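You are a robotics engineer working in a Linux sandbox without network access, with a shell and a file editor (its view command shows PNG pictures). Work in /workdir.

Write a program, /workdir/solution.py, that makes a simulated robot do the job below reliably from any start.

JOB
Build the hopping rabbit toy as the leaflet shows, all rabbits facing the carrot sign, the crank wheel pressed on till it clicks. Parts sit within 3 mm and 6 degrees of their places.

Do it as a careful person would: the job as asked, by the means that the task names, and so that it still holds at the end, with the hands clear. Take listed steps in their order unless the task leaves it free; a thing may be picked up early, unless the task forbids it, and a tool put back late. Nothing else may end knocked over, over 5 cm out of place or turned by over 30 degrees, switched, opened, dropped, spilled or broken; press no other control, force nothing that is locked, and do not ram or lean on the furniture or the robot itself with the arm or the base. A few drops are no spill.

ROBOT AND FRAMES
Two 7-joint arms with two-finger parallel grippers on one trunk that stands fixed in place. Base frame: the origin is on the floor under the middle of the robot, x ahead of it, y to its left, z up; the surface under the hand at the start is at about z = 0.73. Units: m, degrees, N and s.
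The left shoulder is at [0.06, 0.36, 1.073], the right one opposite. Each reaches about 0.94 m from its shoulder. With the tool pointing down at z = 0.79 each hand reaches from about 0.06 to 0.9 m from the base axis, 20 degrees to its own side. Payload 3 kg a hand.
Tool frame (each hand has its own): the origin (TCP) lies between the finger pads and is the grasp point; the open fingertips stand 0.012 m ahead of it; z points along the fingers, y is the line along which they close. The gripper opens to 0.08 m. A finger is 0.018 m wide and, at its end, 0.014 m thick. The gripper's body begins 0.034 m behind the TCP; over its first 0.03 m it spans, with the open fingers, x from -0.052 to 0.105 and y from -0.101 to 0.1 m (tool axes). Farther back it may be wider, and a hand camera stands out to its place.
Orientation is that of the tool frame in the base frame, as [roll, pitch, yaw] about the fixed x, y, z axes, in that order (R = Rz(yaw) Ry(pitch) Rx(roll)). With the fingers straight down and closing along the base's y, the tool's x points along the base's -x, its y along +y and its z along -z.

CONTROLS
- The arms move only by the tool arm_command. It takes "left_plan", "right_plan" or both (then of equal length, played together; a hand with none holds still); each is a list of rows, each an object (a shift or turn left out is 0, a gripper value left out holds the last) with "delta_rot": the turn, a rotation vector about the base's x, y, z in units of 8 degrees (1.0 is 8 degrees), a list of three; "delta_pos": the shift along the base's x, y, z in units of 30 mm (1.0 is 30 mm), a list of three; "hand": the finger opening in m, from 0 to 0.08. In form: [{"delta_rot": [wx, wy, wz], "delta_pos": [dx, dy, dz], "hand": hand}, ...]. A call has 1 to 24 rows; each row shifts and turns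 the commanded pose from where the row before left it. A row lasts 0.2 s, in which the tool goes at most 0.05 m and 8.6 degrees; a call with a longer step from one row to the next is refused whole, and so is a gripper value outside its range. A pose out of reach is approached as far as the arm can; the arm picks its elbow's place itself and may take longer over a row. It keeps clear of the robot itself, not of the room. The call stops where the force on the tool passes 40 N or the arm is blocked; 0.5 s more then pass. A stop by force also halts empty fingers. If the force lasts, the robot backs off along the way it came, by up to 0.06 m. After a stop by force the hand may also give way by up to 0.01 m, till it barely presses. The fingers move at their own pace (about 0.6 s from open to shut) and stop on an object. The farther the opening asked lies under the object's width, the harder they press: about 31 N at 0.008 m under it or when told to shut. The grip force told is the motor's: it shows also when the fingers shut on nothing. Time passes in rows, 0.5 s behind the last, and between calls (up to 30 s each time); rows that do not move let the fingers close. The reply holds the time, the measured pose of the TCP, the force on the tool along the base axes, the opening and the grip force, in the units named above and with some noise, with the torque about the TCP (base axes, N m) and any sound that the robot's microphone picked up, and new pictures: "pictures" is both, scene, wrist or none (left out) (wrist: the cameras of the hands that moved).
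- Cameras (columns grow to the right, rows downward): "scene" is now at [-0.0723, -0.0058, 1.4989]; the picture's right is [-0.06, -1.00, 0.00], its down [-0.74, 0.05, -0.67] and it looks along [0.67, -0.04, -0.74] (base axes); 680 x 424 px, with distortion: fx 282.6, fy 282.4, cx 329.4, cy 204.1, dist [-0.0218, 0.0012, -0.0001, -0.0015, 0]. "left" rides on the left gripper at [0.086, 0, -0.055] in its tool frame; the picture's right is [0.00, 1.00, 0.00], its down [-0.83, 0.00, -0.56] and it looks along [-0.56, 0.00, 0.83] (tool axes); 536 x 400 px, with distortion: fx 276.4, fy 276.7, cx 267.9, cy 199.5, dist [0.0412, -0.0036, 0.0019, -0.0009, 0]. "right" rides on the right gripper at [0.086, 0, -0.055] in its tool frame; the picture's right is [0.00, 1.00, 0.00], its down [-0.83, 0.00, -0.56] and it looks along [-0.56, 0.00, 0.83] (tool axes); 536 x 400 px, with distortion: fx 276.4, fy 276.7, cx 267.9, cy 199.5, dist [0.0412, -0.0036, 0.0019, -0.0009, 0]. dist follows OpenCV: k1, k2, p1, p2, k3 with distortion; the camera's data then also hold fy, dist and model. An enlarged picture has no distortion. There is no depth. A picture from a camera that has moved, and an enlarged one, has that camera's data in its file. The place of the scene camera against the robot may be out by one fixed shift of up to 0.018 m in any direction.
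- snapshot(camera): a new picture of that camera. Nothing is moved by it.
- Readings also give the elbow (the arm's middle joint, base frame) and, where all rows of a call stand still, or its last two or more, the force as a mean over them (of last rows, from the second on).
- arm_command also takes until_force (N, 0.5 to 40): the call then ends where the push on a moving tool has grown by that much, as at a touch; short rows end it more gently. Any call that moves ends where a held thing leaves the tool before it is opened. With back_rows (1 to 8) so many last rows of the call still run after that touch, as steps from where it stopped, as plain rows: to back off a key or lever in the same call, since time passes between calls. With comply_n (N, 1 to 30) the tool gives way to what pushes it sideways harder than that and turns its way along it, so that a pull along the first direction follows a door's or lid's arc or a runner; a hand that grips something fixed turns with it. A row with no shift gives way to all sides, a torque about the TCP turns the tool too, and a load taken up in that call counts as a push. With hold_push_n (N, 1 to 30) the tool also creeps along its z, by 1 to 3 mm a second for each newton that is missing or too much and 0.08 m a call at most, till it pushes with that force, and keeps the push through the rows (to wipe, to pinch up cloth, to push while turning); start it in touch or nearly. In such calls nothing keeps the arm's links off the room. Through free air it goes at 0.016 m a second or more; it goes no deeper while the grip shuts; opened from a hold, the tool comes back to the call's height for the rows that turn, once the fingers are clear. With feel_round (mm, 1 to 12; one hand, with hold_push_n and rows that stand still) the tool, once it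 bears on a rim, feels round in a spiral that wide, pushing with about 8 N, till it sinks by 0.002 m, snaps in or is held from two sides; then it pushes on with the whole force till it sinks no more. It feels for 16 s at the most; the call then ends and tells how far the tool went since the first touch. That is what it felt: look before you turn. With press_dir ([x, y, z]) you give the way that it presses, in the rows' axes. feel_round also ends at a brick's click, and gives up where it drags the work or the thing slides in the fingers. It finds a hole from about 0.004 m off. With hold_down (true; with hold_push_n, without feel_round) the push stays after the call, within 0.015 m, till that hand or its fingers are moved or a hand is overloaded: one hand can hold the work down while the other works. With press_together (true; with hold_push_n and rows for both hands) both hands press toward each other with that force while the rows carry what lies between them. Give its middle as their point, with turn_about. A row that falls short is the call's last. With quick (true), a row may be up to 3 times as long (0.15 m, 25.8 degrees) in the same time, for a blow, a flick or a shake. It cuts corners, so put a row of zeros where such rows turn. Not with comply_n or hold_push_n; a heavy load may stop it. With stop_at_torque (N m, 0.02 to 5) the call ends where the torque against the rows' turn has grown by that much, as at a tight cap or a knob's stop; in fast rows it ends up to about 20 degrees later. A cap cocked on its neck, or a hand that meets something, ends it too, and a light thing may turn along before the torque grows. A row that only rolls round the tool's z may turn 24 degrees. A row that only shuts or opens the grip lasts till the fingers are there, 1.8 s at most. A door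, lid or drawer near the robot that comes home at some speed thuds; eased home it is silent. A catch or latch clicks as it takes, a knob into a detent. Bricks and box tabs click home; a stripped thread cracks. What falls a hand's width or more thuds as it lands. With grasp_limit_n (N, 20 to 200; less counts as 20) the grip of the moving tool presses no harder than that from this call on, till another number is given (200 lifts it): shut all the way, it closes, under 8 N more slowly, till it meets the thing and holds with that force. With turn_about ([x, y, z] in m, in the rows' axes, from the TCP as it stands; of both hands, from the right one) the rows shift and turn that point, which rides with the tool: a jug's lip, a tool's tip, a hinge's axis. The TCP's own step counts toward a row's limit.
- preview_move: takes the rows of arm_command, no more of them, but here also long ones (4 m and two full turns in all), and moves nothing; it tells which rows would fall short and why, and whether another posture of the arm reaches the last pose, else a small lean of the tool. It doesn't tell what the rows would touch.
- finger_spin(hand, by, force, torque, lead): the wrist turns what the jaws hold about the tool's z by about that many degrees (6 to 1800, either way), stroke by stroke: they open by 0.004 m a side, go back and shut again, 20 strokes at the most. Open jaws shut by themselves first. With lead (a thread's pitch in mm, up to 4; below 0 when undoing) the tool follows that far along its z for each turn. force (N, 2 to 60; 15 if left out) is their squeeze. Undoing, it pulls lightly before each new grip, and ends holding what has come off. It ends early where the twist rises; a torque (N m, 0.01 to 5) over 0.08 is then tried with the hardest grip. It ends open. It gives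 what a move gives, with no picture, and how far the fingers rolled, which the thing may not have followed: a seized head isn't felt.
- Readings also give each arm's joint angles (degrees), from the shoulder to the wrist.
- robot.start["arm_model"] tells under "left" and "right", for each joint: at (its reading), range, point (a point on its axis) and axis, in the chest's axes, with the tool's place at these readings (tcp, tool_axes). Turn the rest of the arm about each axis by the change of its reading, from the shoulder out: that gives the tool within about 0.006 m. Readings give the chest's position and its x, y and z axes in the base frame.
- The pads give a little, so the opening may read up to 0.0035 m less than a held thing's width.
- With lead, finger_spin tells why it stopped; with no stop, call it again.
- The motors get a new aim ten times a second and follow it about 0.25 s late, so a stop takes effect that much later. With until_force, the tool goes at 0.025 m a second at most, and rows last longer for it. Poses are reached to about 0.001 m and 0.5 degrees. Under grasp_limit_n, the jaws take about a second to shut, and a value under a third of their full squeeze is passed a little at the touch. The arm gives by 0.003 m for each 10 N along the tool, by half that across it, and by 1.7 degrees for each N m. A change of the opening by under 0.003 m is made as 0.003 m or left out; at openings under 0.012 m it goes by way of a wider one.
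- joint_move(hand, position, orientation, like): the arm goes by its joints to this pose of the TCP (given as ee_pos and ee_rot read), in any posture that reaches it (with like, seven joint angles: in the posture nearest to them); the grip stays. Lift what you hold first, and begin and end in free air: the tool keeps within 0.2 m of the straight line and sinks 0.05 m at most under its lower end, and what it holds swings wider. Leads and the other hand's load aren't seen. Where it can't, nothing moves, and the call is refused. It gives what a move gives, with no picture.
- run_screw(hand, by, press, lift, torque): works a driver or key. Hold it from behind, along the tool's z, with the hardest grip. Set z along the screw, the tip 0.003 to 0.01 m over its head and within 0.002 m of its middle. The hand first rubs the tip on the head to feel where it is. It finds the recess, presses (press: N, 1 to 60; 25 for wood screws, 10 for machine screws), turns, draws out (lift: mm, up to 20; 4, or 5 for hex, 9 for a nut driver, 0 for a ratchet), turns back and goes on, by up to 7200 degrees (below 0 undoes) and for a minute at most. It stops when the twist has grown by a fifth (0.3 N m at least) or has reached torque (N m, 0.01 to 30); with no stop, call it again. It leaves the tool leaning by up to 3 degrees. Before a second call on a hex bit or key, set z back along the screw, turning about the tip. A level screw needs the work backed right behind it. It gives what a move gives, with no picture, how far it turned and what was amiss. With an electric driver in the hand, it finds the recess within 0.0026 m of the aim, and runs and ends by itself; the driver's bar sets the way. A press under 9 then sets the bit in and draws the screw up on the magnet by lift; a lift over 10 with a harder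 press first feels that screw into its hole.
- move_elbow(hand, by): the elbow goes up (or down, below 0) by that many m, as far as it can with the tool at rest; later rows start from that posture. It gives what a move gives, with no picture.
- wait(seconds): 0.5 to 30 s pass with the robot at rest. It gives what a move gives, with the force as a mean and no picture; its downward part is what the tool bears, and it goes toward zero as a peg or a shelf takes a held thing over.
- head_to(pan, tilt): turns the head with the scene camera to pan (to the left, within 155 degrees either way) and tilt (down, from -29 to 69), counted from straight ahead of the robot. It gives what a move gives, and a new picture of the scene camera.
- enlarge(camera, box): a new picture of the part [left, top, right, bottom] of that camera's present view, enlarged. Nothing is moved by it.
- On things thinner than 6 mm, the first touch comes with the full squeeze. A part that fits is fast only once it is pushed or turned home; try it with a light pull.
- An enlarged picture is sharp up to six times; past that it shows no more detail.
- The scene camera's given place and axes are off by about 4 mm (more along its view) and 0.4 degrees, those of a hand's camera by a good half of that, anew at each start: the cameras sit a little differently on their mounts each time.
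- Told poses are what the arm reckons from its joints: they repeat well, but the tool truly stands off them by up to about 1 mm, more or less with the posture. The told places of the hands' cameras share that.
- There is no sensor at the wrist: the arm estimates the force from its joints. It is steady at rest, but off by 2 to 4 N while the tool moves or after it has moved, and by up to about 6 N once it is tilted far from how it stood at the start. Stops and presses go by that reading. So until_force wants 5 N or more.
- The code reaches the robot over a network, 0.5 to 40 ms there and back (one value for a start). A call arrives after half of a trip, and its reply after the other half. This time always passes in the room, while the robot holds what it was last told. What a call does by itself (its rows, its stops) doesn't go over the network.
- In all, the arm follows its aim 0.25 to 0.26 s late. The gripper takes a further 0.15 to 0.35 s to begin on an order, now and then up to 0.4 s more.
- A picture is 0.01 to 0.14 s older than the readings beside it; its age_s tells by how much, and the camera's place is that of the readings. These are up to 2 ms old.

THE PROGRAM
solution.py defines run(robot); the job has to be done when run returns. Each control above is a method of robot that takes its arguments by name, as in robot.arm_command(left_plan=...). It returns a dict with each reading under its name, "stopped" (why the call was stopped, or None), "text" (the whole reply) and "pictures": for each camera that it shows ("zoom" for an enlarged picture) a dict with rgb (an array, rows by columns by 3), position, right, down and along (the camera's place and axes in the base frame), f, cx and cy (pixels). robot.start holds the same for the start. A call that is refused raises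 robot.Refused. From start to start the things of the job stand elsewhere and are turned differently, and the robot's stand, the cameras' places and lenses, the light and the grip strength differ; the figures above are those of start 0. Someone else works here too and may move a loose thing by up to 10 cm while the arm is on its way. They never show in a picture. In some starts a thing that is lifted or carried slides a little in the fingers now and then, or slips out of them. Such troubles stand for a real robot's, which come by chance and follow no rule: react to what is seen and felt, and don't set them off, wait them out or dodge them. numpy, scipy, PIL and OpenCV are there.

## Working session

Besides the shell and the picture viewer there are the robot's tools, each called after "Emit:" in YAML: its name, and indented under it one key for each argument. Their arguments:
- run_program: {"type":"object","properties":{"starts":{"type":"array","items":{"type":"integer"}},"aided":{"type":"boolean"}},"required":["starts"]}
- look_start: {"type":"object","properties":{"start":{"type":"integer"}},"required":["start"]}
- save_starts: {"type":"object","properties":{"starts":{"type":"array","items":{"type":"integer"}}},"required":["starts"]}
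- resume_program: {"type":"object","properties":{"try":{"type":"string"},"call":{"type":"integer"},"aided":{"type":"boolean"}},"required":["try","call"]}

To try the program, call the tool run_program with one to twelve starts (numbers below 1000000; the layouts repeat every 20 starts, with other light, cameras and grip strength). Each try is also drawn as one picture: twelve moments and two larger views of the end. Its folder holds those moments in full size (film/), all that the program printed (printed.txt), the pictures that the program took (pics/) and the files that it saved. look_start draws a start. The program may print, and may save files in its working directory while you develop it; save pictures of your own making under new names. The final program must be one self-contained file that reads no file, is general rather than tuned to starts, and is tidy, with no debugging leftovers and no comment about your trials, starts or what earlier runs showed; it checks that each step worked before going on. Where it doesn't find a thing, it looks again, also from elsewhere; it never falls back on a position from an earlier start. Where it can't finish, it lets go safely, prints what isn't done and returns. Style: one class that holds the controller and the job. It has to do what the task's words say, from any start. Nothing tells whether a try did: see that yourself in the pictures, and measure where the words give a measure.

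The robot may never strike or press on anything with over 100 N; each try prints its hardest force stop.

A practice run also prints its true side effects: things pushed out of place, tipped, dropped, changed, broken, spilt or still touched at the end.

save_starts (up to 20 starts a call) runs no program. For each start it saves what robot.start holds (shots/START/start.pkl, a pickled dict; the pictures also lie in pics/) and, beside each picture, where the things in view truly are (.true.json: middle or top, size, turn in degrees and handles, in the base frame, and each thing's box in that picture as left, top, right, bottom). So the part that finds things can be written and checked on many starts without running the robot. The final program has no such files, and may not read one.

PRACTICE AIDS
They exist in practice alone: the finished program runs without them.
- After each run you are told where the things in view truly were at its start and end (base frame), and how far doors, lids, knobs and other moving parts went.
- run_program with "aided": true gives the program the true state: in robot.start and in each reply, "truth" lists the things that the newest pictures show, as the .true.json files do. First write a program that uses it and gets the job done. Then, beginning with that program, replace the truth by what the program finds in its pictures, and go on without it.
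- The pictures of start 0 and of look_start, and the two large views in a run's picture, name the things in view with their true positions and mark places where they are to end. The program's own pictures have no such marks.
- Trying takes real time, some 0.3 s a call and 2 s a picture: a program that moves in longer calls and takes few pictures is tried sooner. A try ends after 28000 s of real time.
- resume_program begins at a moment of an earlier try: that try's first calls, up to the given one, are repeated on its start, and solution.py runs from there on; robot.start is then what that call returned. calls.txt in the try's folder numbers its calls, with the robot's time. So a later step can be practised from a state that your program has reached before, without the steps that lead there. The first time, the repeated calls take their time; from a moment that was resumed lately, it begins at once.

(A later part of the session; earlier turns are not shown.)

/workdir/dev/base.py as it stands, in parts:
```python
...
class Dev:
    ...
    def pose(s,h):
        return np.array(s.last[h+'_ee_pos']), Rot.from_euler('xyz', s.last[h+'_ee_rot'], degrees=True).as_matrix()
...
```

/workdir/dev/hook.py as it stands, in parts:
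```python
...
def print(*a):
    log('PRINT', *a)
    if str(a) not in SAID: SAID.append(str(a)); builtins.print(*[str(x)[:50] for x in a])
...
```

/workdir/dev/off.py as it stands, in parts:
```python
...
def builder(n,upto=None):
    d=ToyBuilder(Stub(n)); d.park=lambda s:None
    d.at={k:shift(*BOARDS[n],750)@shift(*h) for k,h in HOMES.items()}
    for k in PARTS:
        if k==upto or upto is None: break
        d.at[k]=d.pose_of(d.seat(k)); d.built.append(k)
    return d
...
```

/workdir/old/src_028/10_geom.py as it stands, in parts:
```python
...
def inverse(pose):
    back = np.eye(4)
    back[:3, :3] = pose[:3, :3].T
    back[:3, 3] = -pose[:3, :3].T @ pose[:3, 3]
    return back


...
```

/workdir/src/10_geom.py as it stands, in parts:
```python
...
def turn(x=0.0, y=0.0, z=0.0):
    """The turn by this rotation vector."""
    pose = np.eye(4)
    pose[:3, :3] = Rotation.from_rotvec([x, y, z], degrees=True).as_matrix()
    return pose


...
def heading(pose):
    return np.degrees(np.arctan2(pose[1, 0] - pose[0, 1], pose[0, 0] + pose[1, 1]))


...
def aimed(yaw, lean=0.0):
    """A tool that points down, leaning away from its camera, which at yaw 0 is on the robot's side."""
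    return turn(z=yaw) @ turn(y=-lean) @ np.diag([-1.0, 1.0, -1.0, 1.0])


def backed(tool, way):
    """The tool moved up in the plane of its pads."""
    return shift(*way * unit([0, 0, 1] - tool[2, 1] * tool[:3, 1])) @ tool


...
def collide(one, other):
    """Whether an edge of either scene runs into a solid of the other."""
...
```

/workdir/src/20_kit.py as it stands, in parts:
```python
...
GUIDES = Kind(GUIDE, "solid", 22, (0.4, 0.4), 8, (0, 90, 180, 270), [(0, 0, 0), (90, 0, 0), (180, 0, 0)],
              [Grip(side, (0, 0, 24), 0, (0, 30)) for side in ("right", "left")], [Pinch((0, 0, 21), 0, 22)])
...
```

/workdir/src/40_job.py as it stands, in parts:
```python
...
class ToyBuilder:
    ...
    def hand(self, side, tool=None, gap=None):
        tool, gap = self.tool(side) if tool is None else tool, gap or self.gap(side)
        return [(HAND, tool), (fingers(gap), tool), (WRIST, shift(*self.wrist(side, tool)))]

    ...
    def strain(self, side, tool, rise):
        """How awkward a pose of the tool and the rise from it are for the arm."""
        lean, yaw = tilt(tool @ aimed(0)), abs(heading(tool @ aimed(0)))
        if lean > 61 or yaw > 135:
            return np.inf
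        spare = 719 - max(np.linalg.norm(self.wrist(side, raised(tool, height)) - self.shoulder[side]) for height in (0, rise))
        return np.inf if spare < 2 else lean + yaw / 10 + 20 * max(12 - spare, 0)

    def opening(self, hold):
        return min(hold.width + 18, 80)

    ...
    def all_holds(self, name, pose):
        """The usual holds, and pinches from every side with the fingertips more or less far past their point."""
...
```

```bash
cd /workdir && dev/lg 042_start2 190 | head -70; cat runs/042_start2/calls.txt | sed -n 48,66p | cut -c1-200
```

```text
FAULTS {('left wall', 'way'): ('drop', 0.7825862761256472), ('deck', 'way'): ('drop', 0.9407265176545552), ('right wall', 'way'): ('drop', 0.6210651321034941), ('crank wheel', 'way'): ('drop
 move c1 t2 l err [0.4 -0.6 0.2] F [1.5, 2.3, -0.4] gap 80.0 at [500. 242. 981.] q [7 -8 8 143 2 46 15]
 move c1 t2 r err [-0.6 -0.6 0.4] F [-0.5, -0.4, -0.5] gap 80.0 at [502. -158. 981.] q [20 -4 5 137 0 46 24]
calib left [0.36 -2.04 2.93 0.05 0.01 0.1]
calib right [-0.98 -2.15 2.15 0.03 0.03 0.02]
 v004 c9 set_right mat +13 moved [-9.65 -2.66 11.97 -0.13 0.48 -0.22] match 0.88 true None
== right wall call 11 t 2
 PLAN right wall left w 5 tcp [-17. 0. 82.7] lean/yaw 0 -0 -> 0 -0 to plinth [0. -100. 7.] 0.1s
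 move c12 t8 r err [0.2 -0.5 0.2] F [-0.8, 0.4, -0.3] gap 80.0 at [620. -440. 1100.] q [4 2 -12 112 1 66 -9]
 move c13 t11 l err [0.2 0.1 -0.2] F [1.9, -0.6, -0.9] gap 22.9 at [618. 241. 878.] q [6 20 6 123 -4 37 15]
 v006 c15 pick right wall +0 moved [-0.28 0.08 -0.83 0.04 -0.04 0.12] match 0.91 true [-0.8 0.5 -0.4]
 move c16 t14 l err [0.1 -0.2 -0.4] F [1.0, -0.8, 0.2] gap 22.9 at [617. 240. 832.] q [6 26 5 123 -5 32 16]
 v007 c18 pick right wall +0 moved [0.64 -0.06 -0.39 0.03 0.11 0.] match 0.96 true [-0.1 0.4 -0.8]
 move c19 t15 l err [0.1 -0.1 -0.3] F [1.1, -1.0, 0.3] gap 4.7 at [617. 240. 832.] q [6 26 5 123 -5 32 16]
 move c20 t17 l err [-0.2 -0.1 -0.3] F [2.2, -1.7, -0.2] gap 4.7 seat [9.66 290.03 23.56 0.1 0. 0.23] q [6 22 6 123 -4 35 15]
FAULT ('right wall', 'way') ('drop', 0.6210651321034941) 6 11
 move c21 t21 l err [0. 0. 0.] F [2.0, -1.9, -2.1] gap 0.0 at [607. -49. 891.] q [27 36 11 95 -8 50 42]
PRINT the right wall slipped out of the fingers; trying again
== RECOVER right wall 1 call 21
 move c22 t26 l err [0.3 -0.6 0.6] F [1.8, -0.7, 0.4] gap 0.0 at [620. 540. 1101.] q [-8 6 -10 107 1 68 -19]
 move c23 t30 r err [-0.5 0.2 0.3] F [-1.2, -1.8, 0.3] gap 80.0 at [503. 7. 1014.] q [27 8 13 117 -2 55 22]
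 v008 c25 resurvey mat +11 moved [0.01 -0.39 -0.14 -0. 0.04 -0.02] match 0.89 true None
 v008 c25 resurvey plinth +0 moved [0.05 -0.3 -0.12 -0. -0.04 -0.05] match 0.93 true [-0.5 0.2 0.3]
 move c26 t34 r err [0.2 -0.4 0.7] F [-0.8, -0.9, -0.2] gap 80.0 at [620. -440. 1101.] q [2 2 -10 112 0 66 -8]
 move c27 t37 l err [-0.3 -0.6 -0.1] F [2.0, -1.5, -0.6] gap 80.0 at [529. 141. 988.] q [13 1 12 131 0 48 0]
 v009 c28 set_right mat +12 moved [0.67 0.55 -0.54 -0.02 -0.1 0.22] match 0.91 true None
 SIGHT v009 right wall left 27.4s 0.59 [-0.5 0.1 1.5]
 move c37 t51 l err [-0.4 -0.6 0.2] F [1.9, -2.3, -1.3] gap 80.0 at [620. 540. 1100.] q [-8 6 -10 107 1 67 -18]
 move c38 t54 r err [-0.2 -0.1 0.1] F [-1.1, -0.9, -0.3] gap 80.0 at [527. -51. 1010.] q [22 6 12 121 -2 53 10]
 v014 c40 set_right mat +12 moved [0.08 0.34 -0.32 0.08 0.05 0.01] match 0.90 true None
 CONFIRM v014 right wall match 0.68 [64.4 12.8 20.87 90. -0.52 0.49] true [-0.1 -0.1 1.1]
 move c41 t60 r err [0. 0.2 0.7] F [-0.4, -1.6, -0.9] gap 80.0 at [620. -440. 1101.] q [0 2 -9 112 0 66 -8]
 preview every row is in reach
 PLAN right wall right w 46 tcp [0. 12.7 102.9] lean/yaw 52 -90 -> 38 -90 to plinth [0. -100. 7.] 11.3s
 move c43 t65 r err [-0.3 -0. 0.] F [-1.0, -0.8, -0.8] gap 63.9 at [628. -40. 829.] q [16 37 6 109 80 46 44]
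 v015 c45 pick right wall +0 moved [0.4 -0.05 -0.69 -0.01 0.02 -0.6] match 0.98 true [0.3 0.5 1.1]
 move c46 t68 r err [-0.2 -0.4 0.2] F [-2.0, -0.5, 0.3] gap 63.9 at [629. -40. 784.] q [16 43 6 106 81 45 41]
 v016 c48 pick right wall +0 moved [0.06 0.01 0.1 -0.04 -0.07 -0.02] match 0.97 true [0.3 0.4 1.1]
 move c49 t70 r err [-0.2 -0.5 0.3] F [-2.0, -0.5, 0.4] gap 45.0 at [629. -40. 784.] q [16 43 6 106 81 45 41]
 move c50 t71 r err [0.2 -0.5 -0.1] F [-1.6, 0.1, -2.0] gap 45.0 seat [5.03 112.34 45.75 89.9 -0.13 0.] q [16 39 6 108 80 45 44]
 move c51 t76 r err [0.3 0.1 0.7] F [-1.2, -1.3, 2.0] gap 45.0 seat [0.27 0.25 51.72 0.1 0.04 0.08] q [72 54 -48 81 6 79 119]
 move c52 t78 l err [86.2 381.5 65.9] F [0.5, -1.7, 0.2] gap 80.0 at [552. 240. 1048.] q [6 -10 10 136 -7 45 33]
PRINT the left arm falls short; trying again
== RECOVER right wall 1 call 52
 move c53 t81 l err [-0.3 -0.2 -0.2] F [1.6, -1.0, -0.7] gap 80.0 at [620. 540. 1100.] q [-8 6 -10 107 1 67 -19]
 move c54 t83 r err [0.4 0.3 0.2] F [-1.3, -2.1, 0.9] gap 45.0 seat [0.37 0.45 51.22 0.1 0.04 0.08] q [76 58 -55 81 13 80 115]
 move c55 t86 l err [86.3 383.2 65.7] F [1.7, -0.2, 0.5] gap 80.0 at [552. 241. 1048.] q [6 -10 9 136 -7 45 33]
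PRINT the left arm falls short; trying again
== RECOVER right wall 2 call 55
 move c56 t86 r err [100.6 402.7 -18.8] F [-1.0, -1.8, -0.1] gap 45.0 seat [0.47 0.15 51.32 0.1 0.04 0.08] q [76 58 -55 81 13 80 115]
PRINT the right arm falls short; trying again
== RECOVER right wall 3 call 56
 move c57 t87 r err [100.6 402.7 -18.9] F [-1.0, -1.8, 0.0] gap 45.0 seat [0.47 0.15 51.22 0.1 0.04 0.08] q [76 58 -55 81 13 80 115]
PRINT the right arm falls short; trying again
== RECOVER right wall 4 call 57
 move c58 t88 r err [100.6 402.7 -18.8] F [-1.0, -1.9, 0.0] gap 45.0 seat [0.47 0.15 51.32 0.1 0.04 0.08] q [76 58 -55 81 13 80 115]
PRINT the right arm falls short; trying again
== RECOVER right wall 5 call 58
 move c59 t89 r err [100.5 402.7 -18.8] F [-1.0, -1.8, 0.0] gap 45.0 seat [0.37 0.15 51.32 0.1 0.04 0.08] q [76 58 -55 81 13 80 115]
PRINT the right arm falls short; trying again
== RECOVER right wall 6 call 59
 move c60 t89 r err [100.6 402.7 -18.8] F [-0.9, -1.8, -0.1] gap 45.0 seat [0.47 0.15 51.32 0.1 0.04 0.08] q [76 58 -55 81 13 80 115]
PRINT the right arm falls short; trying again
== RECOVER right wall 7 call 60
 move c61 t90 r err [100.6 402.7 -18.8] F [-1.0, -1.8, 0.0] gap 45.0 seat [0.47 0.15 51.32 0.1 0.04 0.08] q [76 58 -55 81 13 80 115]
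PRINT the right arm falls short; trying again
== RECOVER right wall 8 call 61
 move c62 t91 r err [100.6 402.7 -18.8] F [-1.0, -1.9, 0.0] gap 45.0 seat [0.47 0.15 51.32 0.1 0.04 0.08] q [76 58 -55 81 13 80 115]
PRINT the right arm falls short; trying again
== RECOVER right wall 9 call 62
48 67.8 s enlarge
49 69.7 s arm_command
50 71.2 s arm_command
51 75.8 s arm_command
52 78.3 s arm_command
53 81.1 s arm_command
54 83.0 s arm_command
55 85.6 s arm_command
56 86.3 s arm_command
57 87.1 s arm_command
58 87.8 s arm_command
59 88.6 s arm_command
60 89.3 s arm_command
61 90.1 s arm_command
62 90.8 s arm_command
63 91.6 s arm_command
64 92.3 s arm_command
65 93.0 s arm_command
```

View /workdir/runs/042_start2/film.png

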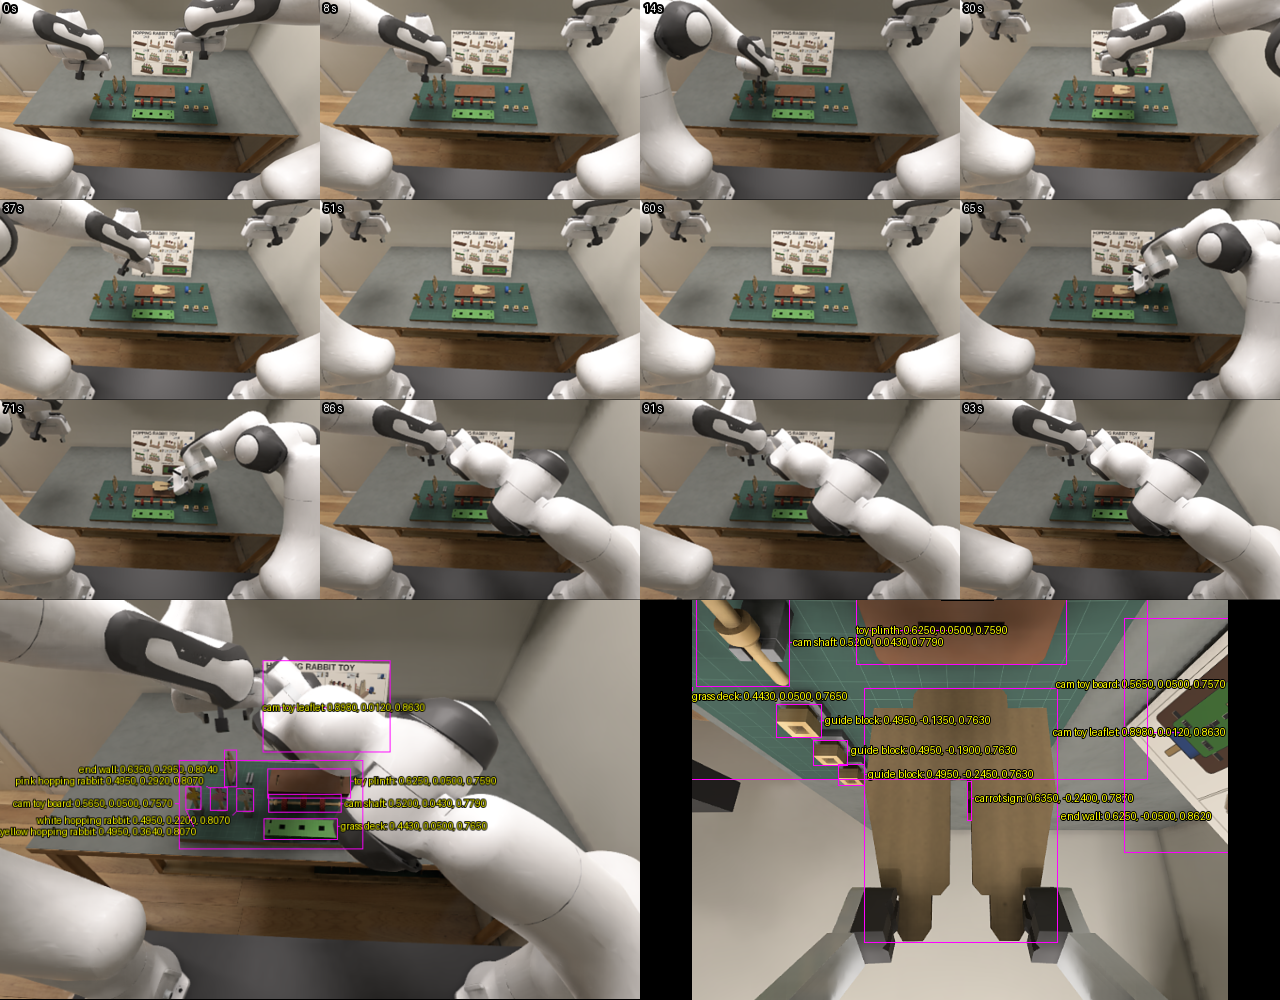

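```bash
cd /workdir && dev/lg 042_start13 190 | grep -v '^ move' | head -60; ls runs/042_start13/*.jpg | head -40
```

```text
FAULTS {('left wall', 'way'): ('drop', 0.6401979550080433), ('middle guide', 'way'): ('drop', 0.6899973918718322), ('right wall', 'way'): ('drop', 0.7909969590375834), ('left guide', 'way'):
calib left [-4. -3.16 2.35 0.06 0.08 0.31]
calib right [2.31 0.99 -4.69 -0.03 0.1 0.09]
 v004 c9 set_right mat +13 moved [-20.03 -0.77 20.13 -0.02 -0.12 -1.12] match 0.87 true None
== right wall call 11 t 2
 PLAN right wall left w 5 tcp [-17. 0. 82.7] lean/yaw 0 0 -> 0 0 to plinth [0. -100. 7.] 0.1s
 v006 c15 pick right wall +0 moved [-0.34 0.3 0.13 0.1 -0.08 0.1] match 0.90 true [-0.1 0.4 0.]
 v007 c18 pick right wall +0 moved [-0.28 0.02 0.19 0.05 -0.03 -0.05] match 0.93 true [-0.4 0.3 0.2]
FAULT ('right wall', 'way') ('drop', 0.7909969590375834) 7 11
PRINT the right wall slipped out of the fingers; trying again
== RECOVER right wall 1 call 21
 v008 c25 resurvey mat +11 moved [0.14 0.23 0. 0.04 -0.05 -0.04] match 0.91 true None
 v008 c25 resurvey plinth +0 moved [0.28 0.3 0.15 0.01 -0.08 -0.11] match 0.86 true [0.6 0.4 0.]
 v009 c28 set_right mat +12 moved [-0.21 -0.32 0.53 -0.1 -0.01 0.09] match 0.89 true None
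 SIGHT v009 right wall left 26.4s 0.63 [0.8 0.4 0.6] 0.34 [42.1 -55.2 0.1]
 v014 c40 set_right mat +12 moved [0.31 0.26 0.16 0.12 -0.08 -0.04] match 0.86 true None
 CONFIRM v014 right wall match 0.71 [63.3 -14.81 20.7 89.91 -0.73 0.29] true [0.7 0.5 0.7]
 preview every row is in reach
 PLAN right wall right w 46 tcp [0. 12.6 101.9] lean/yaw 30 90 -> 60 90 to plinth [0. -100. 7.] 10.1s
 v015 c45 pick right wall +0 moved [-0.64 -0.06 0.64 0.44 -0.01 -0.78] match 0.93 true [0. -0.1 0.2]
 v016 c48 pick right wall +0 moved [-0. -0. 0. 0. 0. -0.] match 0.00 true [0. -0.1 0.2]
PRINT the right wall is not where it should be; trying again
== RECOVER right wall 2 call 48
 v017 c52 resurvey mat +11 moved [0.14 -0.21 0.07 -0.02 -0.01 0.02] match 0.90 true None
 v017 c52 resurvey plinth +0 moved [0.16 -0.18 0.11 0. -0.07 0.05] match 0.91 true [0.8 0.3 0.2]
 v018 c55 set_right mat +12 moved [-0.7 -0.14 0.21 -0.17 0.01 0.05] match 0.89 true None
 SIGHT v018 right wall left 7.1s 0.64 [0.8 0. 0.8]
 v020 c61 set_right mat +12 moved [-0.1 0.11 -0.03 0.11 -0.03 0.01] match 0.88 true None
 CONFIRM v020 right wall match 0.70 [63.16 -14.98 21.1 90.04 -0.52 0.14] true [0.7 0.1 1.1]
 preview every row is in reach
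 PLAN right wall right w 46 tcp [-0. 12.6 101.8] lean/yaw 30 90 -> 60 90 to plinth [0. -100. 7.] 7.2s
 v021 c66 pick right wall +0 moved [-0.69 -0.41 0.39 0.35 -0.03 -0.48] match 0.93 true [-0. -0.2 0.3]
 v022 c69 pick right wall +0 moved [0. 0. 0. -0. -0. -0.] match 0.00 true [-0. -0.2 0.3]
PRINT the right wall is not where it should be; trying again
== RECOVER right wall 3 call 69
 v023 c73 resurvey mat +11 moved [0.1 -0.19 0.08 -0. -0.03 0.01] match 0.91 true None
 v023 c73 resurvey plinth +0 moved [0.08 -0.12 0.1 0.01 -0.06 0.02] match 0.91 true [0.9 0.1 0.3]
 v024 c76 set_right mat +12 moved [-0.41 0.05 0.26 -0.17 0.03 0.04] match 0.88 true None
 SIGHT v024 right wall left 7.6s 0.63 [1. -0.1 0.8]
 v026 c82 set_right mat +12 moved [0.03 0.37 0.06 0.13 -0.05 -0.07] match 0.86 true None
 CONFIRM v026 right wall match 0.70 [63.15 -14.86 21.08 90.06 -0.52 0.2] true [0.8 0.1 1.2]
 preview every row is in reach
 PLAN right wall right w 46 tcp [-0. 12.6 101.8] lean/yaw 30 90 -> 60 90 to plinth [0. -100. 7.] 7.3s
 v027 c87 pick right wall +0 moved [-0.69 -0.51 0.13 0.29 -0.14 -0.56] match 0.94 true [0. -0. 0.4]
 v028 c90 pick right wall +0 moved [-0. 0. 0. -0. 0. -0.] match 0.00 true [0. -0. 0.4]
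PRINT the right wall is not where it should be; trying again
== RECOVER right wall 4 call 90
 v029 c94 resurvey mat +11 moved [0.08 0.05 -0.02 -0.01 -0.02 -0.07] match 0.92 true None
 v029 c94 resurvey plinth +0 moved [0.09 -0.08 -0.01 -0.01 -0.05 -0.07] match 0.91 true [0.9 0.1 0.2]
UNWIND right 40 [30. 5. -45. 110. 4. 67. -16.] [-17. 4. 4. 110. -0. 67. -13.]
 v030 c100 set_right mat +12 moved [-0.49 -0.03 0.24 -0.13 0.03 0.12] match 0.89 true None
 SIGHT v030 right wall left 5.6s 0.63 [0.8 0.1 1.2]
 v032 c106 set_right mat +12 moved [-0.39 0.45 -0.04 0.14 0.02 0.02] match 0.87 true None
 CONFIRM v032 right wall match 0.69 [63.15 -14.97 21.08 90.08 -0.51 0.17] true [0.8 -0. 1.2]
 preview every row is in reach
 PLAN right wall right w 46 tcp [0. 12.6 101.8] lean/yaw 30 90 -> 60 90 to plinth [0. -100. 7.] 9.5s
 v033 c111 pick right wall +0 moved [-0.86 -0.7 -0.17 0.29 0.01 -0.54] match 0.93 true [-0. 0.1 0.2]
 v034 c114 pick right wall +0 moved [-0. -0. -0. 0. 0. -0.] match 0.00 true [-0. 0.1 0.2]
PRINT the right wall is not where it should be; trying again
== RECOVER right wall 5 call 114
runs/042_start13/m004_right_mat.jpg
runs/042_start13/m006_pick_right_wall.jpg
runs/042_start13/m007_pick_right_wall.jpg
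runs/042_start13/m008_urvey_mat.jpg
runs/042_start13/m008_urvey_plinth.jpg
runs/042_start13/m009_right_mat.jpg
runs/042_start13/m014_confi_right_wall.jpg
runs/042_start13/m014_right_mat.jpg
runs/042_start13/m015_pick_right_wall.jpg
runs/042_start13/m016_pick_right_wall.jpg
runs/042_start13/m017_urvey_mat.jpg
runs/042_start13/m017_urvey_plinth.jpg
runs/042_start13/m018_right_mat.jpg
runs/042_start13/m020_confi_right_wall.jpg
runs/042_start13/m020_right_mat.jpg
runs/042_start13/m021_pick_right_wall.jpg
runs/042_start13/m022_pick_right_wall.jpg
runs/042_start13/m023_urvey_mat.jpg
runs/042_start13/m023_urvey_plinth.jpg
runs/042_start13/m024_right_mat.jpg
runs/042_start13/m026_confi_right_wall.jpg
runs/042_start13/m026_right_mat.jpg
runs/042_start13/m027_pick_right_wall.jpg
runs/042_start13/m028_pick_right_wall.jpg
runs/042_start13/m029_urvey_mat.jpg
runs/042_start13/m029_urvey_plinth.jpg
runs/042_start13/m030_right_mat.jpg
runs/042_start13/m032_confi_right_wall.jpg
runs/042_start13/m032_right_mat.jpg
runs/042_start13/m033_pick_right_wall.jpg
runs/042_start13/m034_pick_right_wall.jpg
runs/042_start13/m035_urvey_mat.jpg
runs/042_start13/m035_urvey_plinth.jpg
runs/042_start13/m036_right_mat.jpg
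runs/042_start13/m038_confi_right_wall.jpg
runs/042_start13/m038_right_mat.jpg
runs/042_start13/m039_pick_right_wall.jpg
runs/042_start13/m040_pick_right_wall.jpg
runs/042_start13/m041_urvey_mat.jpg
runs/042_start13/m041_urvey_plinth.jpg
```

```bash
cd /workdir && dev/lg 042_start4 190 | grep 'PRINT\|FAULT\|PLAN\|==\|CONFIRM\|SIGHT' | head -70; cat dev/cat.py; cat dev/off.py
```

```text
FAULTS {('middle guide', 'way'): ('drop', 0.7146031677007372), ('crank wheel', 'way'): ('drop', 0.7763350509542369), ('left wall', 'way'): ('drop', 0.2135989654076057), ('deck', 'way'): ('dr
== right wall call 11 t 3
 PLAN right wall left w 5 tcp [-17. 0. 82.7] lean/yaw 0 -0 -> 0 -0 to plinth [0. -100. 7.] 0.1s
== left wall call 54 t 46
 PLAN left wall left w 5 tcp [-17. 0. 82.7] lean/yaw 0 -0 -> 0 0 to plinth [0. 100. 7.] 0.0s
FAULT ('left wall', 'way') ('drop', 0.2135989654076057) 2 8
PRINT the left wall slipped out of the fingers; trying again
== RECOVER left wall 1 call 64
 SIGHT v019 left wall left 24.8s 0.61 [-2. 0.4 1.1]
 CONFIRM v024 left wall match 0.56 [69.9 244.49 16.66 90.15 -0.75 0.87] true [-1.6 0.3 0.7]
 PLAN left wall left w 46 tcp [0. 10.6 102.2] lean/yaw 38 -89 -> 53 -90 to plinth [0. 100. 7.] 9.0s
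== cam shaft call 124 t 132
 PLAN cam shaft left w 8 tcp [0. 39. 3.7] lean/yaw 0 -90 -> 0 -90 to plinth [0. 0. 56.] 0.1s
== crank wheel call 146 t 172
 PLAN crank wheel right w 43 tcp [0. -12. -1.9] lean/yaw 15 -90 -> 15 -90 to cam shaft [0. -112. 0.] 0.1s
FAULT ('crank wheel', 'way') ('drop', 0.7763350509542369) 4 5
PRINT the crank wheel slipped out of the fingers; trying again
== RECOVER crank wheel 1 call 156
 SIGHT v044 crank wheel right 16.9s 0.71 [-1.4 0.8 0.4] 0.48 [-20.2 -11.7 30.8] 0.35 [-27.7 42.3 38.6]
 CONFIRM v048 crank wheel match 0.62 [61.1 -169.27 22.17 0.16 -0.54 0.48] true [-1.3 1. 0.1]
 PLAN crank wheel right w 43 tcp [0. -9.9 6.7] lean/yaw 23 -90 -> 23 -90 to cam shaft [0. -112. 0.] 4.1s
== deck call 213 t 277
 PLAN deck left w 58 tcp [0. 22. 8.7] lean/yaw 0 -90 -> 0 -90 to plinth [0. 0. 100.] 0.1s
FAULT ('deck', 'way') ('drop', 0.11776988024775603) 1 11
PRINT the deck slipped out of the fingers; trying again
== RECOVER deck 1 call 222
 SIGHT v059 deck left 18.5s 0.69 [-1. -0.8 1.2] 0.37 [229.3 6.7 85.1] 0.35 [177. 38.5 148.1]
 CONFIRM v063 deck match 0.74 [-120.78 -0.81 10.74 -0.03 -0.61 0.14] true [-1. -0.8 1.2]
 PLAN deck left w 58 tcp [0. 22. 8.7] lean/yaw 0 -90 -> 0 -90 to plinth [0. 0. 100.] 0.0s
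== left guide call 283 t 379
 PLAN left guide right w 22 tcp [0. 0. 27.7] lean/yaw 0 0 -> 0 0 to deck [0. 66. -4.] 0.1s
== middle guide call 308 t 411
 PLAN middle guide right w 22 tcp [0. 0. 27.7] lean/yaw 0 0 -> 0 -0 to deck [0. 12. -4.] 0.1s
FAULT ('middle guide', 'way') ('drop', 0.7146031677007372) 8 13
PRINT the middle guide slipped out of the fingers; trying again
== RECOVER middle guide 1 call 317
 SIGHT v086 middle guide right 43.2s 0.62 [-1. -1.8 2.8] 0.49 [-128.2 124.1 4.7] 0.25 [20.9 20.8 14.8]
 CONFIRM v094 middle guide match 0.61 [-0.02 -84.78 11.47 69.5 -69.56 -68.97] true [0.1 -1. 1.]
PRINT no hand can take the middle guide from where it is; trying again
== RECOVER middle guide 2 call 342
 SIGHT v096 middle guide right 4.6s 0.62 [-3.5 -1.5 2.6]
 CONFIRM v098 middle guide match 0.62 [-0.18 -84.99 11.51 69.67 -69.64 -69.03] true [-1.9 -0.3 0.6]
PRINT no hand can take the middle guide from where it is; trying again
== RECOVER middle guide 3 call 353
 SIGHT v100 middle guide right 5.2s 0.59 [-3.1 -1.4 2.3]
 CONFIRM v102 middle guide match 0.57 [-0.16 -84.88 11.51 69.62 -69.62 -69.08] true [-1.6 -0.2 0.3]
PRINT no hand can take the middle guide from where it is; trying again
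== RECOVER middle guide 4 call 364
 SIGHT v104 middle guide right 5.4s 0.58 [-3.2 -1.6 2.4]
 CONFIRM v106 middle guide match 0.56 [-0.18 -84.85 11.48 69.61 -69.61 -69.07] true [-1.4 -0.1 0.1]
PRINT no hand can take the middle guide from where it is; trying again
== RECOVER middle guide 5 call 375
 SIGHT v108 middle guide right 5.5s 0.58 [-3.3 -1.5 2.2]
 CONFIRM v110 middle guide match 0.56 [-0.07 -84.87 11.5 69.67 -69.68 -69.03] true [-1.6 -0.2 -0.]
PRINT no hand can take the middle guide from where it is; trying again
== RECOVER middle guide 6 call 386
 SIGHT v112 middle guide right 6.4s 0.60 [-2.8 -1.7 2.5]
 CONFIRM v114 middle guide match 0.55 [-0.02 -84.86 11.46 69.78 -69.71 -69.] true [-0.9 -0.2 -0.1]
PRINT no hand can take the middle guide from where it is; trying again
== RECOVER middle guide 7 call 397
 SIGHT v116 middle guide right 5.3s 0.58 [-3. -1.5 1.9]
 CONFIRM v118 middle guide match 0.57 [-0.14 -84.89 11.62 69.63 -69.7 -69.04] true [-1.6 -0.4 0.]
PRINT no hand can take the middle guide from where it is; trying again
== RECOVER middle guide 8 call 408
 SIGHT v120 middle guide right 5.1s 0.58 [-2.9 -1.7 2.1]
 CONFIRM v122 middle guide match 0.56 [-0. -84.85 11.47 69.69 -69.7 -69.08] true [-1.3 -0.4 -0.]
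PRINT no hand can take the middle guide from where it is; trying again
== RECOVER middle guide 9 call 419
 SIGHT v124 middle guide right 5.3s 0.59 [-2.8 -1.5 2.1]
 CONFIRM v126 middle guide match 0.55 [-0.09 -84.84 11.57 69.62 -69.77 -68.91] true [-1.4 -0.4 0.1]
import sys,cv2,glob,numpy as np
# cat.py cols files... : tiles all 536x400 panes of the files into pics/t.png
cols=int(sys.argv[1]); P=[]
for f in sys.argv[2:]:
    f,_,sel=f.partition(':'); f=sorted(glob.glob(f))[0]; im=cv2.imread(f); n=max(1,im.shape[1]//536)
    for i in (range(n) if not sel else [int(c) for c in sel]):
        p=cv2.resize(im[:,i*536:(i+1)*536] if im.shape[0]<=400 else im,(536,400)); cv2.putText(p,'/'.join(f.split('/')[-2:])[4:-4],(5,15),0,0.5,(0,255,255),1); P.append(p)
while len(P)%cols: P.append(P[0]*0)
cv2.imwrite('/workdir/pics/t.png',np.vstack([np.hstack(P[i:i+cols]) for i in range(0,len(P),cols)]))
# offline builder for planner tests
import pickle,glob,sys,time,json
for f in sorted(glob.glob('/workdir/src/*.py')): exec(open(f).read())
np.set_printoptions(precision=1,suppress=True,linewidth=170)
class Stub:
    class Refused(Exception): pass
    def __init__(s,n): s.start=pickle.load(open('/workdir/shots/%d/start.pkl'%n,'rb'))
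    def preview_move(s,**k): return {}
BOARDS={0:(615,-50),1:(665,0),2:(565,50),3:(515,-100),4:(615,50),5:(565,-50),6:(665,50),11:(715,50),12:(715,-50),13:(615,0),19:(565,0)}
def builder(n,upto=None):
    d=ToyBuilder(Stub(n)); d.park=lambda s:None
    d.at={k:shift(*BOARDS[n],750)@shift(*h) for k,h in HOMES.items()}
    for k in PARTS:
        if k==upto or upto is None: break
        d.at[k]=d.pose_of(d.seat(k)); d.built.append(k)
    return d
def desc(d,h,p):
    a,b=d.at[h.name]@h.tool@aimed(0),d.pose_of(p)@h.tool@aimed(0)
    return '%s w%g %.0f/%.0f>%.0f/%.0f%s'%(h.side[0],h.width,tilt(a),heading(a),tilt(b),heading(b),'' if np.allclose(p.pose,d.seat(h.name).pose) and p.parent!='mat' else ' VIA %s %s'%(p.parent,p.pose[:3,3].round()))
```

```bash
cd /workdir && python dev/cat.py 3 'runs/042_start13/m015*' 'runs/042_start13/m016*' 'runs/042_start4/m094_confi*'
```

```text
(no output)
```

View /workdir/pics/t.png

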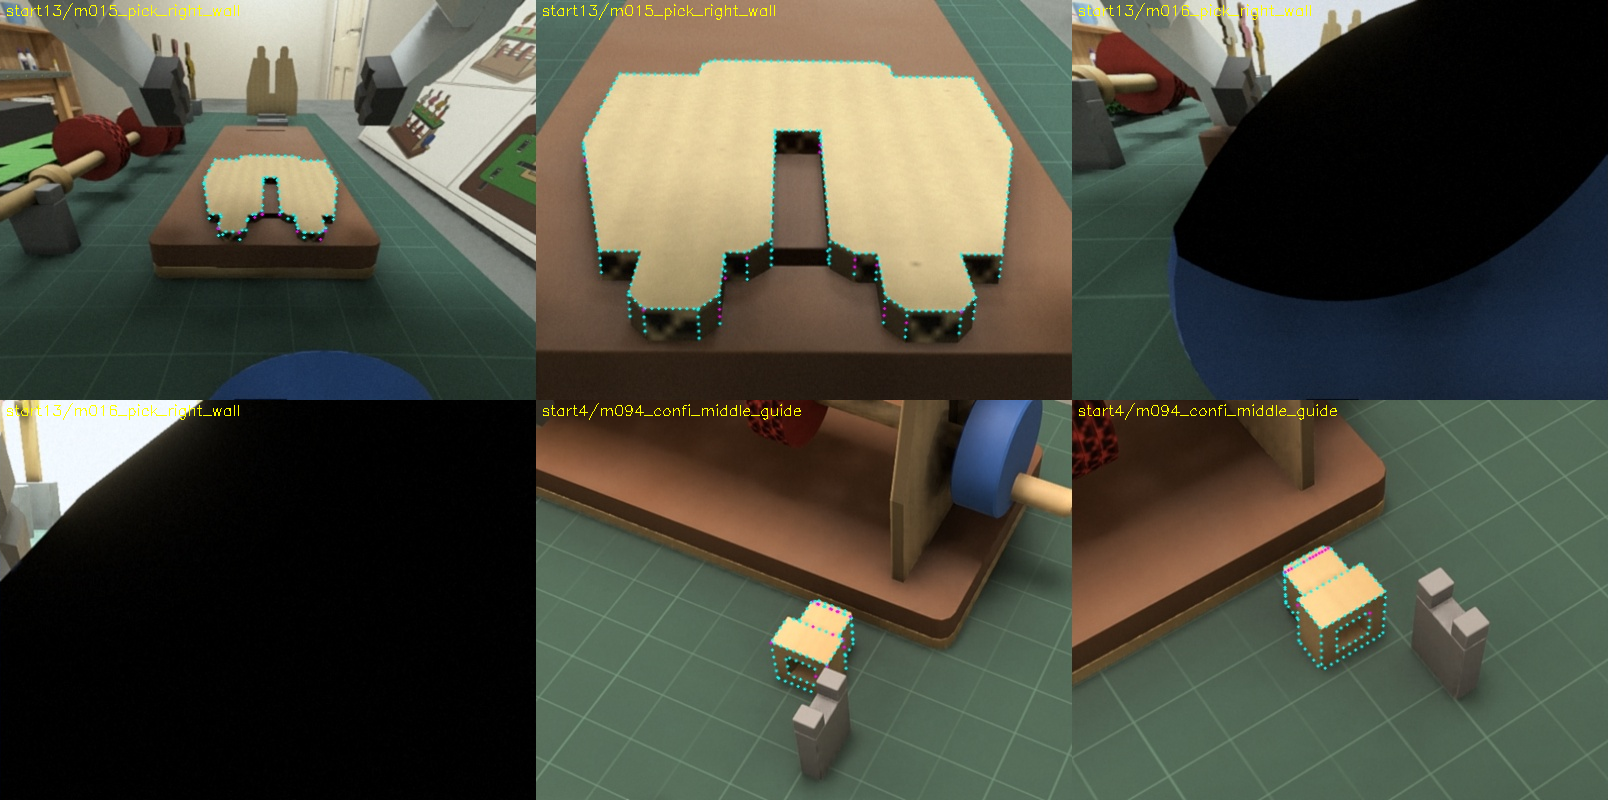

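```bash
cd /workdir && cat > dev/p1.py <<'E'
exec(open('/workdir/dev/off.py').read())
def unplain(v):
    if isinstance(v, dict): return {k: unplain(x) for k, x in v.items()}
    if isinstance(v, list): return [unplain(x) for x in v]
    if isinstance(v, tuple): return tuple(unplain(x) for x in v[1]) if v[0] == 'tuple' else globals()[v[0]](*[unplain(x) for x in v[1]])
    return v
def load(path,n):
    d=builder(n); park=d.park; d.__dict__.update(unplain(pickle.load(open(path,'rb')))); return d
E
cat > dev/p2.py <<'E'
exec(open('/workdir/dev/p1.py').read())
d=load('runs/042_start4/state_353.pkl',4); name='middle guide'; pose=d.at[name]
print(inverse(d.at['mat'])@pose)
for twin in GUIDES.twins:
    start=pose@turn(z=twin)
    for cost,hold in d.all_holds(name,start):
        tool=start@hold.tool
        if d.strain(hold.side,tool,60)<np.inf and hold.side=='right' and abs(heading(tool@aimed(0)))<30:
            hits=[k for k in d.at if any(collide(d.hand(hold.side,backed(tool,w),d.opening(hold)),[(d.shapes[k],d.at[k])]) for w in (0,15,35))]
            print(twin,cost,np.round(tool[:3,2],2),'%.0f'%heading(tool@aimed(0)),hits)
E
python dev/p2.py | head -60
```

```text
[[  0.   -0.   -1.   -0.2]
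 [ -1.   -0.   -0.  -85. ]
 [ -0.    1.   -0.   11.5]
 [  0.    0.    0.    1. ]]
90 25 [-0.7  0.  -0.7] -0 ['plinth', 'right wall', 'cam shaft', 'crank wheel', 'deck']
90 40 [-0.7  0.  -0.7] -0 ['plinth', 'right wall', 'cam shaft', 'crank wheel', 'deck']
90 51.5 [-0.7  0.  -0.7] -0 ['plinth', 'right wall', 'cam shaft', 'crank wheel', 'deck']
90 25 [-0.6  0.  -0.8] -0 ['plinth', 'right wall', 'cam shaft', 'crank wheel', 'deck']
90 40 [-0.6  0.  -0.8] -0 ['right wall', 'cam shaft', 'crank wheel', 'deck']
90 51.5 [-0.6  0.  -0.8] -0 ['right wall', 'cam shaft', 'crank wheel', 'deck']
90 25 [-0.5  0.  -0.9] -0 ['right wall', 'cam shaft', 'deck']
90 40 [-0.5  0.  -0.9] -0 ['right wall', 'cam shaft', 'deck']
90 51.5 [-0.5  0.  -0.9] -0 ['right wall', 'cam shaft', 'deck']
90 25 [-0.4  0.  -0.9] -0 ['right wall', 'cam shaft', 'deck']
90 40 [-0.4  0.  -0.9] -0 ['right wall', 'deck']
90 51.5 [-0.4  0.  -0.9] -0 ['right wall', 'deck']
90 25 [-0.2 -0.  -1. ] -0 ['right wall', 'deck']
90 40 [-0.2 -0.  -1. ] -0 ['right wall', 'deck']
90 51.5 [-0.2 -0.  -1. ] -0 ['right wall', 'deck']
90 25 [-0.1 -0.  -1. ] -0 ['right wall', 'deck']
90 40 [-0.1 -0.  -1. ] -0 ['right wall', 'deck']
90 51.5 [-0.1 -0.  -1. ] -0 ['right wall', 'deck']
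90 25 [ 0. -0. -1.] -0 ['right wall']
90 40 [ 0. -0. -1.] -0 ['right wall']
90 51.5 [ 0. -0. -1.] -0 ['right wall']
90 25 [ 0.1 -0.  -1. ] -0 ['right wall']
90 40 [ 0.1 -0.  -1. ] -0 ['right wall']
90 51.5 [ 0.1 -0.  -1. ] -0 ['right wall']
90 25 [ 0.3 -0.  -1. ] -0 []
90 40 [ 0.3 -0.  -1. ] -0 []
90 51.5 [ 0.3 -0.  -1. ] -0 []
90 25 [ 0.4 -0.  -0.9] -0 ['mat']
90 40 [ 0.4 -0.  -0.9] -0 ['mat']
90 51.5 [ 0.4 -0.  -0.9] -0 ['mat']
90 25 [ 0.5 -0.  -0.9] -0 ['mat']
90 40 [ 0.5 -0.  -0.9] -0 ['mat']
90 51.5 [ 0.5 -0.  -0.9] -0 ['mat']
90 25 [ 0.6 -0.  -0.8] -0 ['mat']
90 40 [ 0.6 -0.  -0.8] -0 ['mat']
90 51.5 [ 0.6 -0.  -0.8] -0 ['mat']
90 25 [ 0.7 -0.  -0.7] -0 ['mat']
90 40 [ 0.7 -0.  -0.7] -0 ['mat']
90 51.5 [ 0.7 -0.  -0.7] -0 ['mat']
90 25 [ 0.8 -0.  -0.6] -0 ['mat']
90 40 [ 0.8 -0.  -0.6] -0 ['mat']
90 51.5 [ 0.8 -0.  -0.6] -0 ['mat']
90 25 [ 0.9 -0.  -0.5] -0 ['mat']
90 40 [ 0.9 -0.  -0.5] -0 ['mat']
90 51.5 [ 0.9 -0.  -0.5] -0 ['mat']
270 25 [-0.7  0.  -0.7] -0 ['plinth', 'right wall', 'cam shaft', 'crank wheel', 'deck']
270 40 [-0.7  0.  -0.7] -0 ['plinth', 'right wall', 'cam shaft', 'crank wheel', 'deck']
270 51.5 [-0.7  0.  -0.7] -0 ['plinth', 'right wall', 'cam shaft', 'crank wheel', 'deck']
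270 25 [-0.6  0.  -0.8] -0 ['plinth', 'right wall', 'cam shaft', 'crank wheel', 'deck']
270 40 [-0.6  0.  -0.8] -0 ['right wall', 'cam shaft', 'crank wheel', 'deck']
270 51.5 [-0.6  0.  -0.8] -0 ['right wall', 'cam shaft', 'crank wheel', 'deck']
270 25 [-0.5  0.  -0.9] -0 ['right wall', 'cam shaft', 'deck']
270 40 [-0.5  0.  -0.9] -0 ['right wall', 'cam shaft', 'deck']
270 51.5 [-0.5  0.  -0.9] -0 ['right wall', 'cam shaft', 'deck']
270 25 [-0.4  0.  -0.9] -0 ['right wall', 'cam shaft', 'deck']
270 40 [-0.4  0.  -0.9] -0 ['right wall', 'deck']
```

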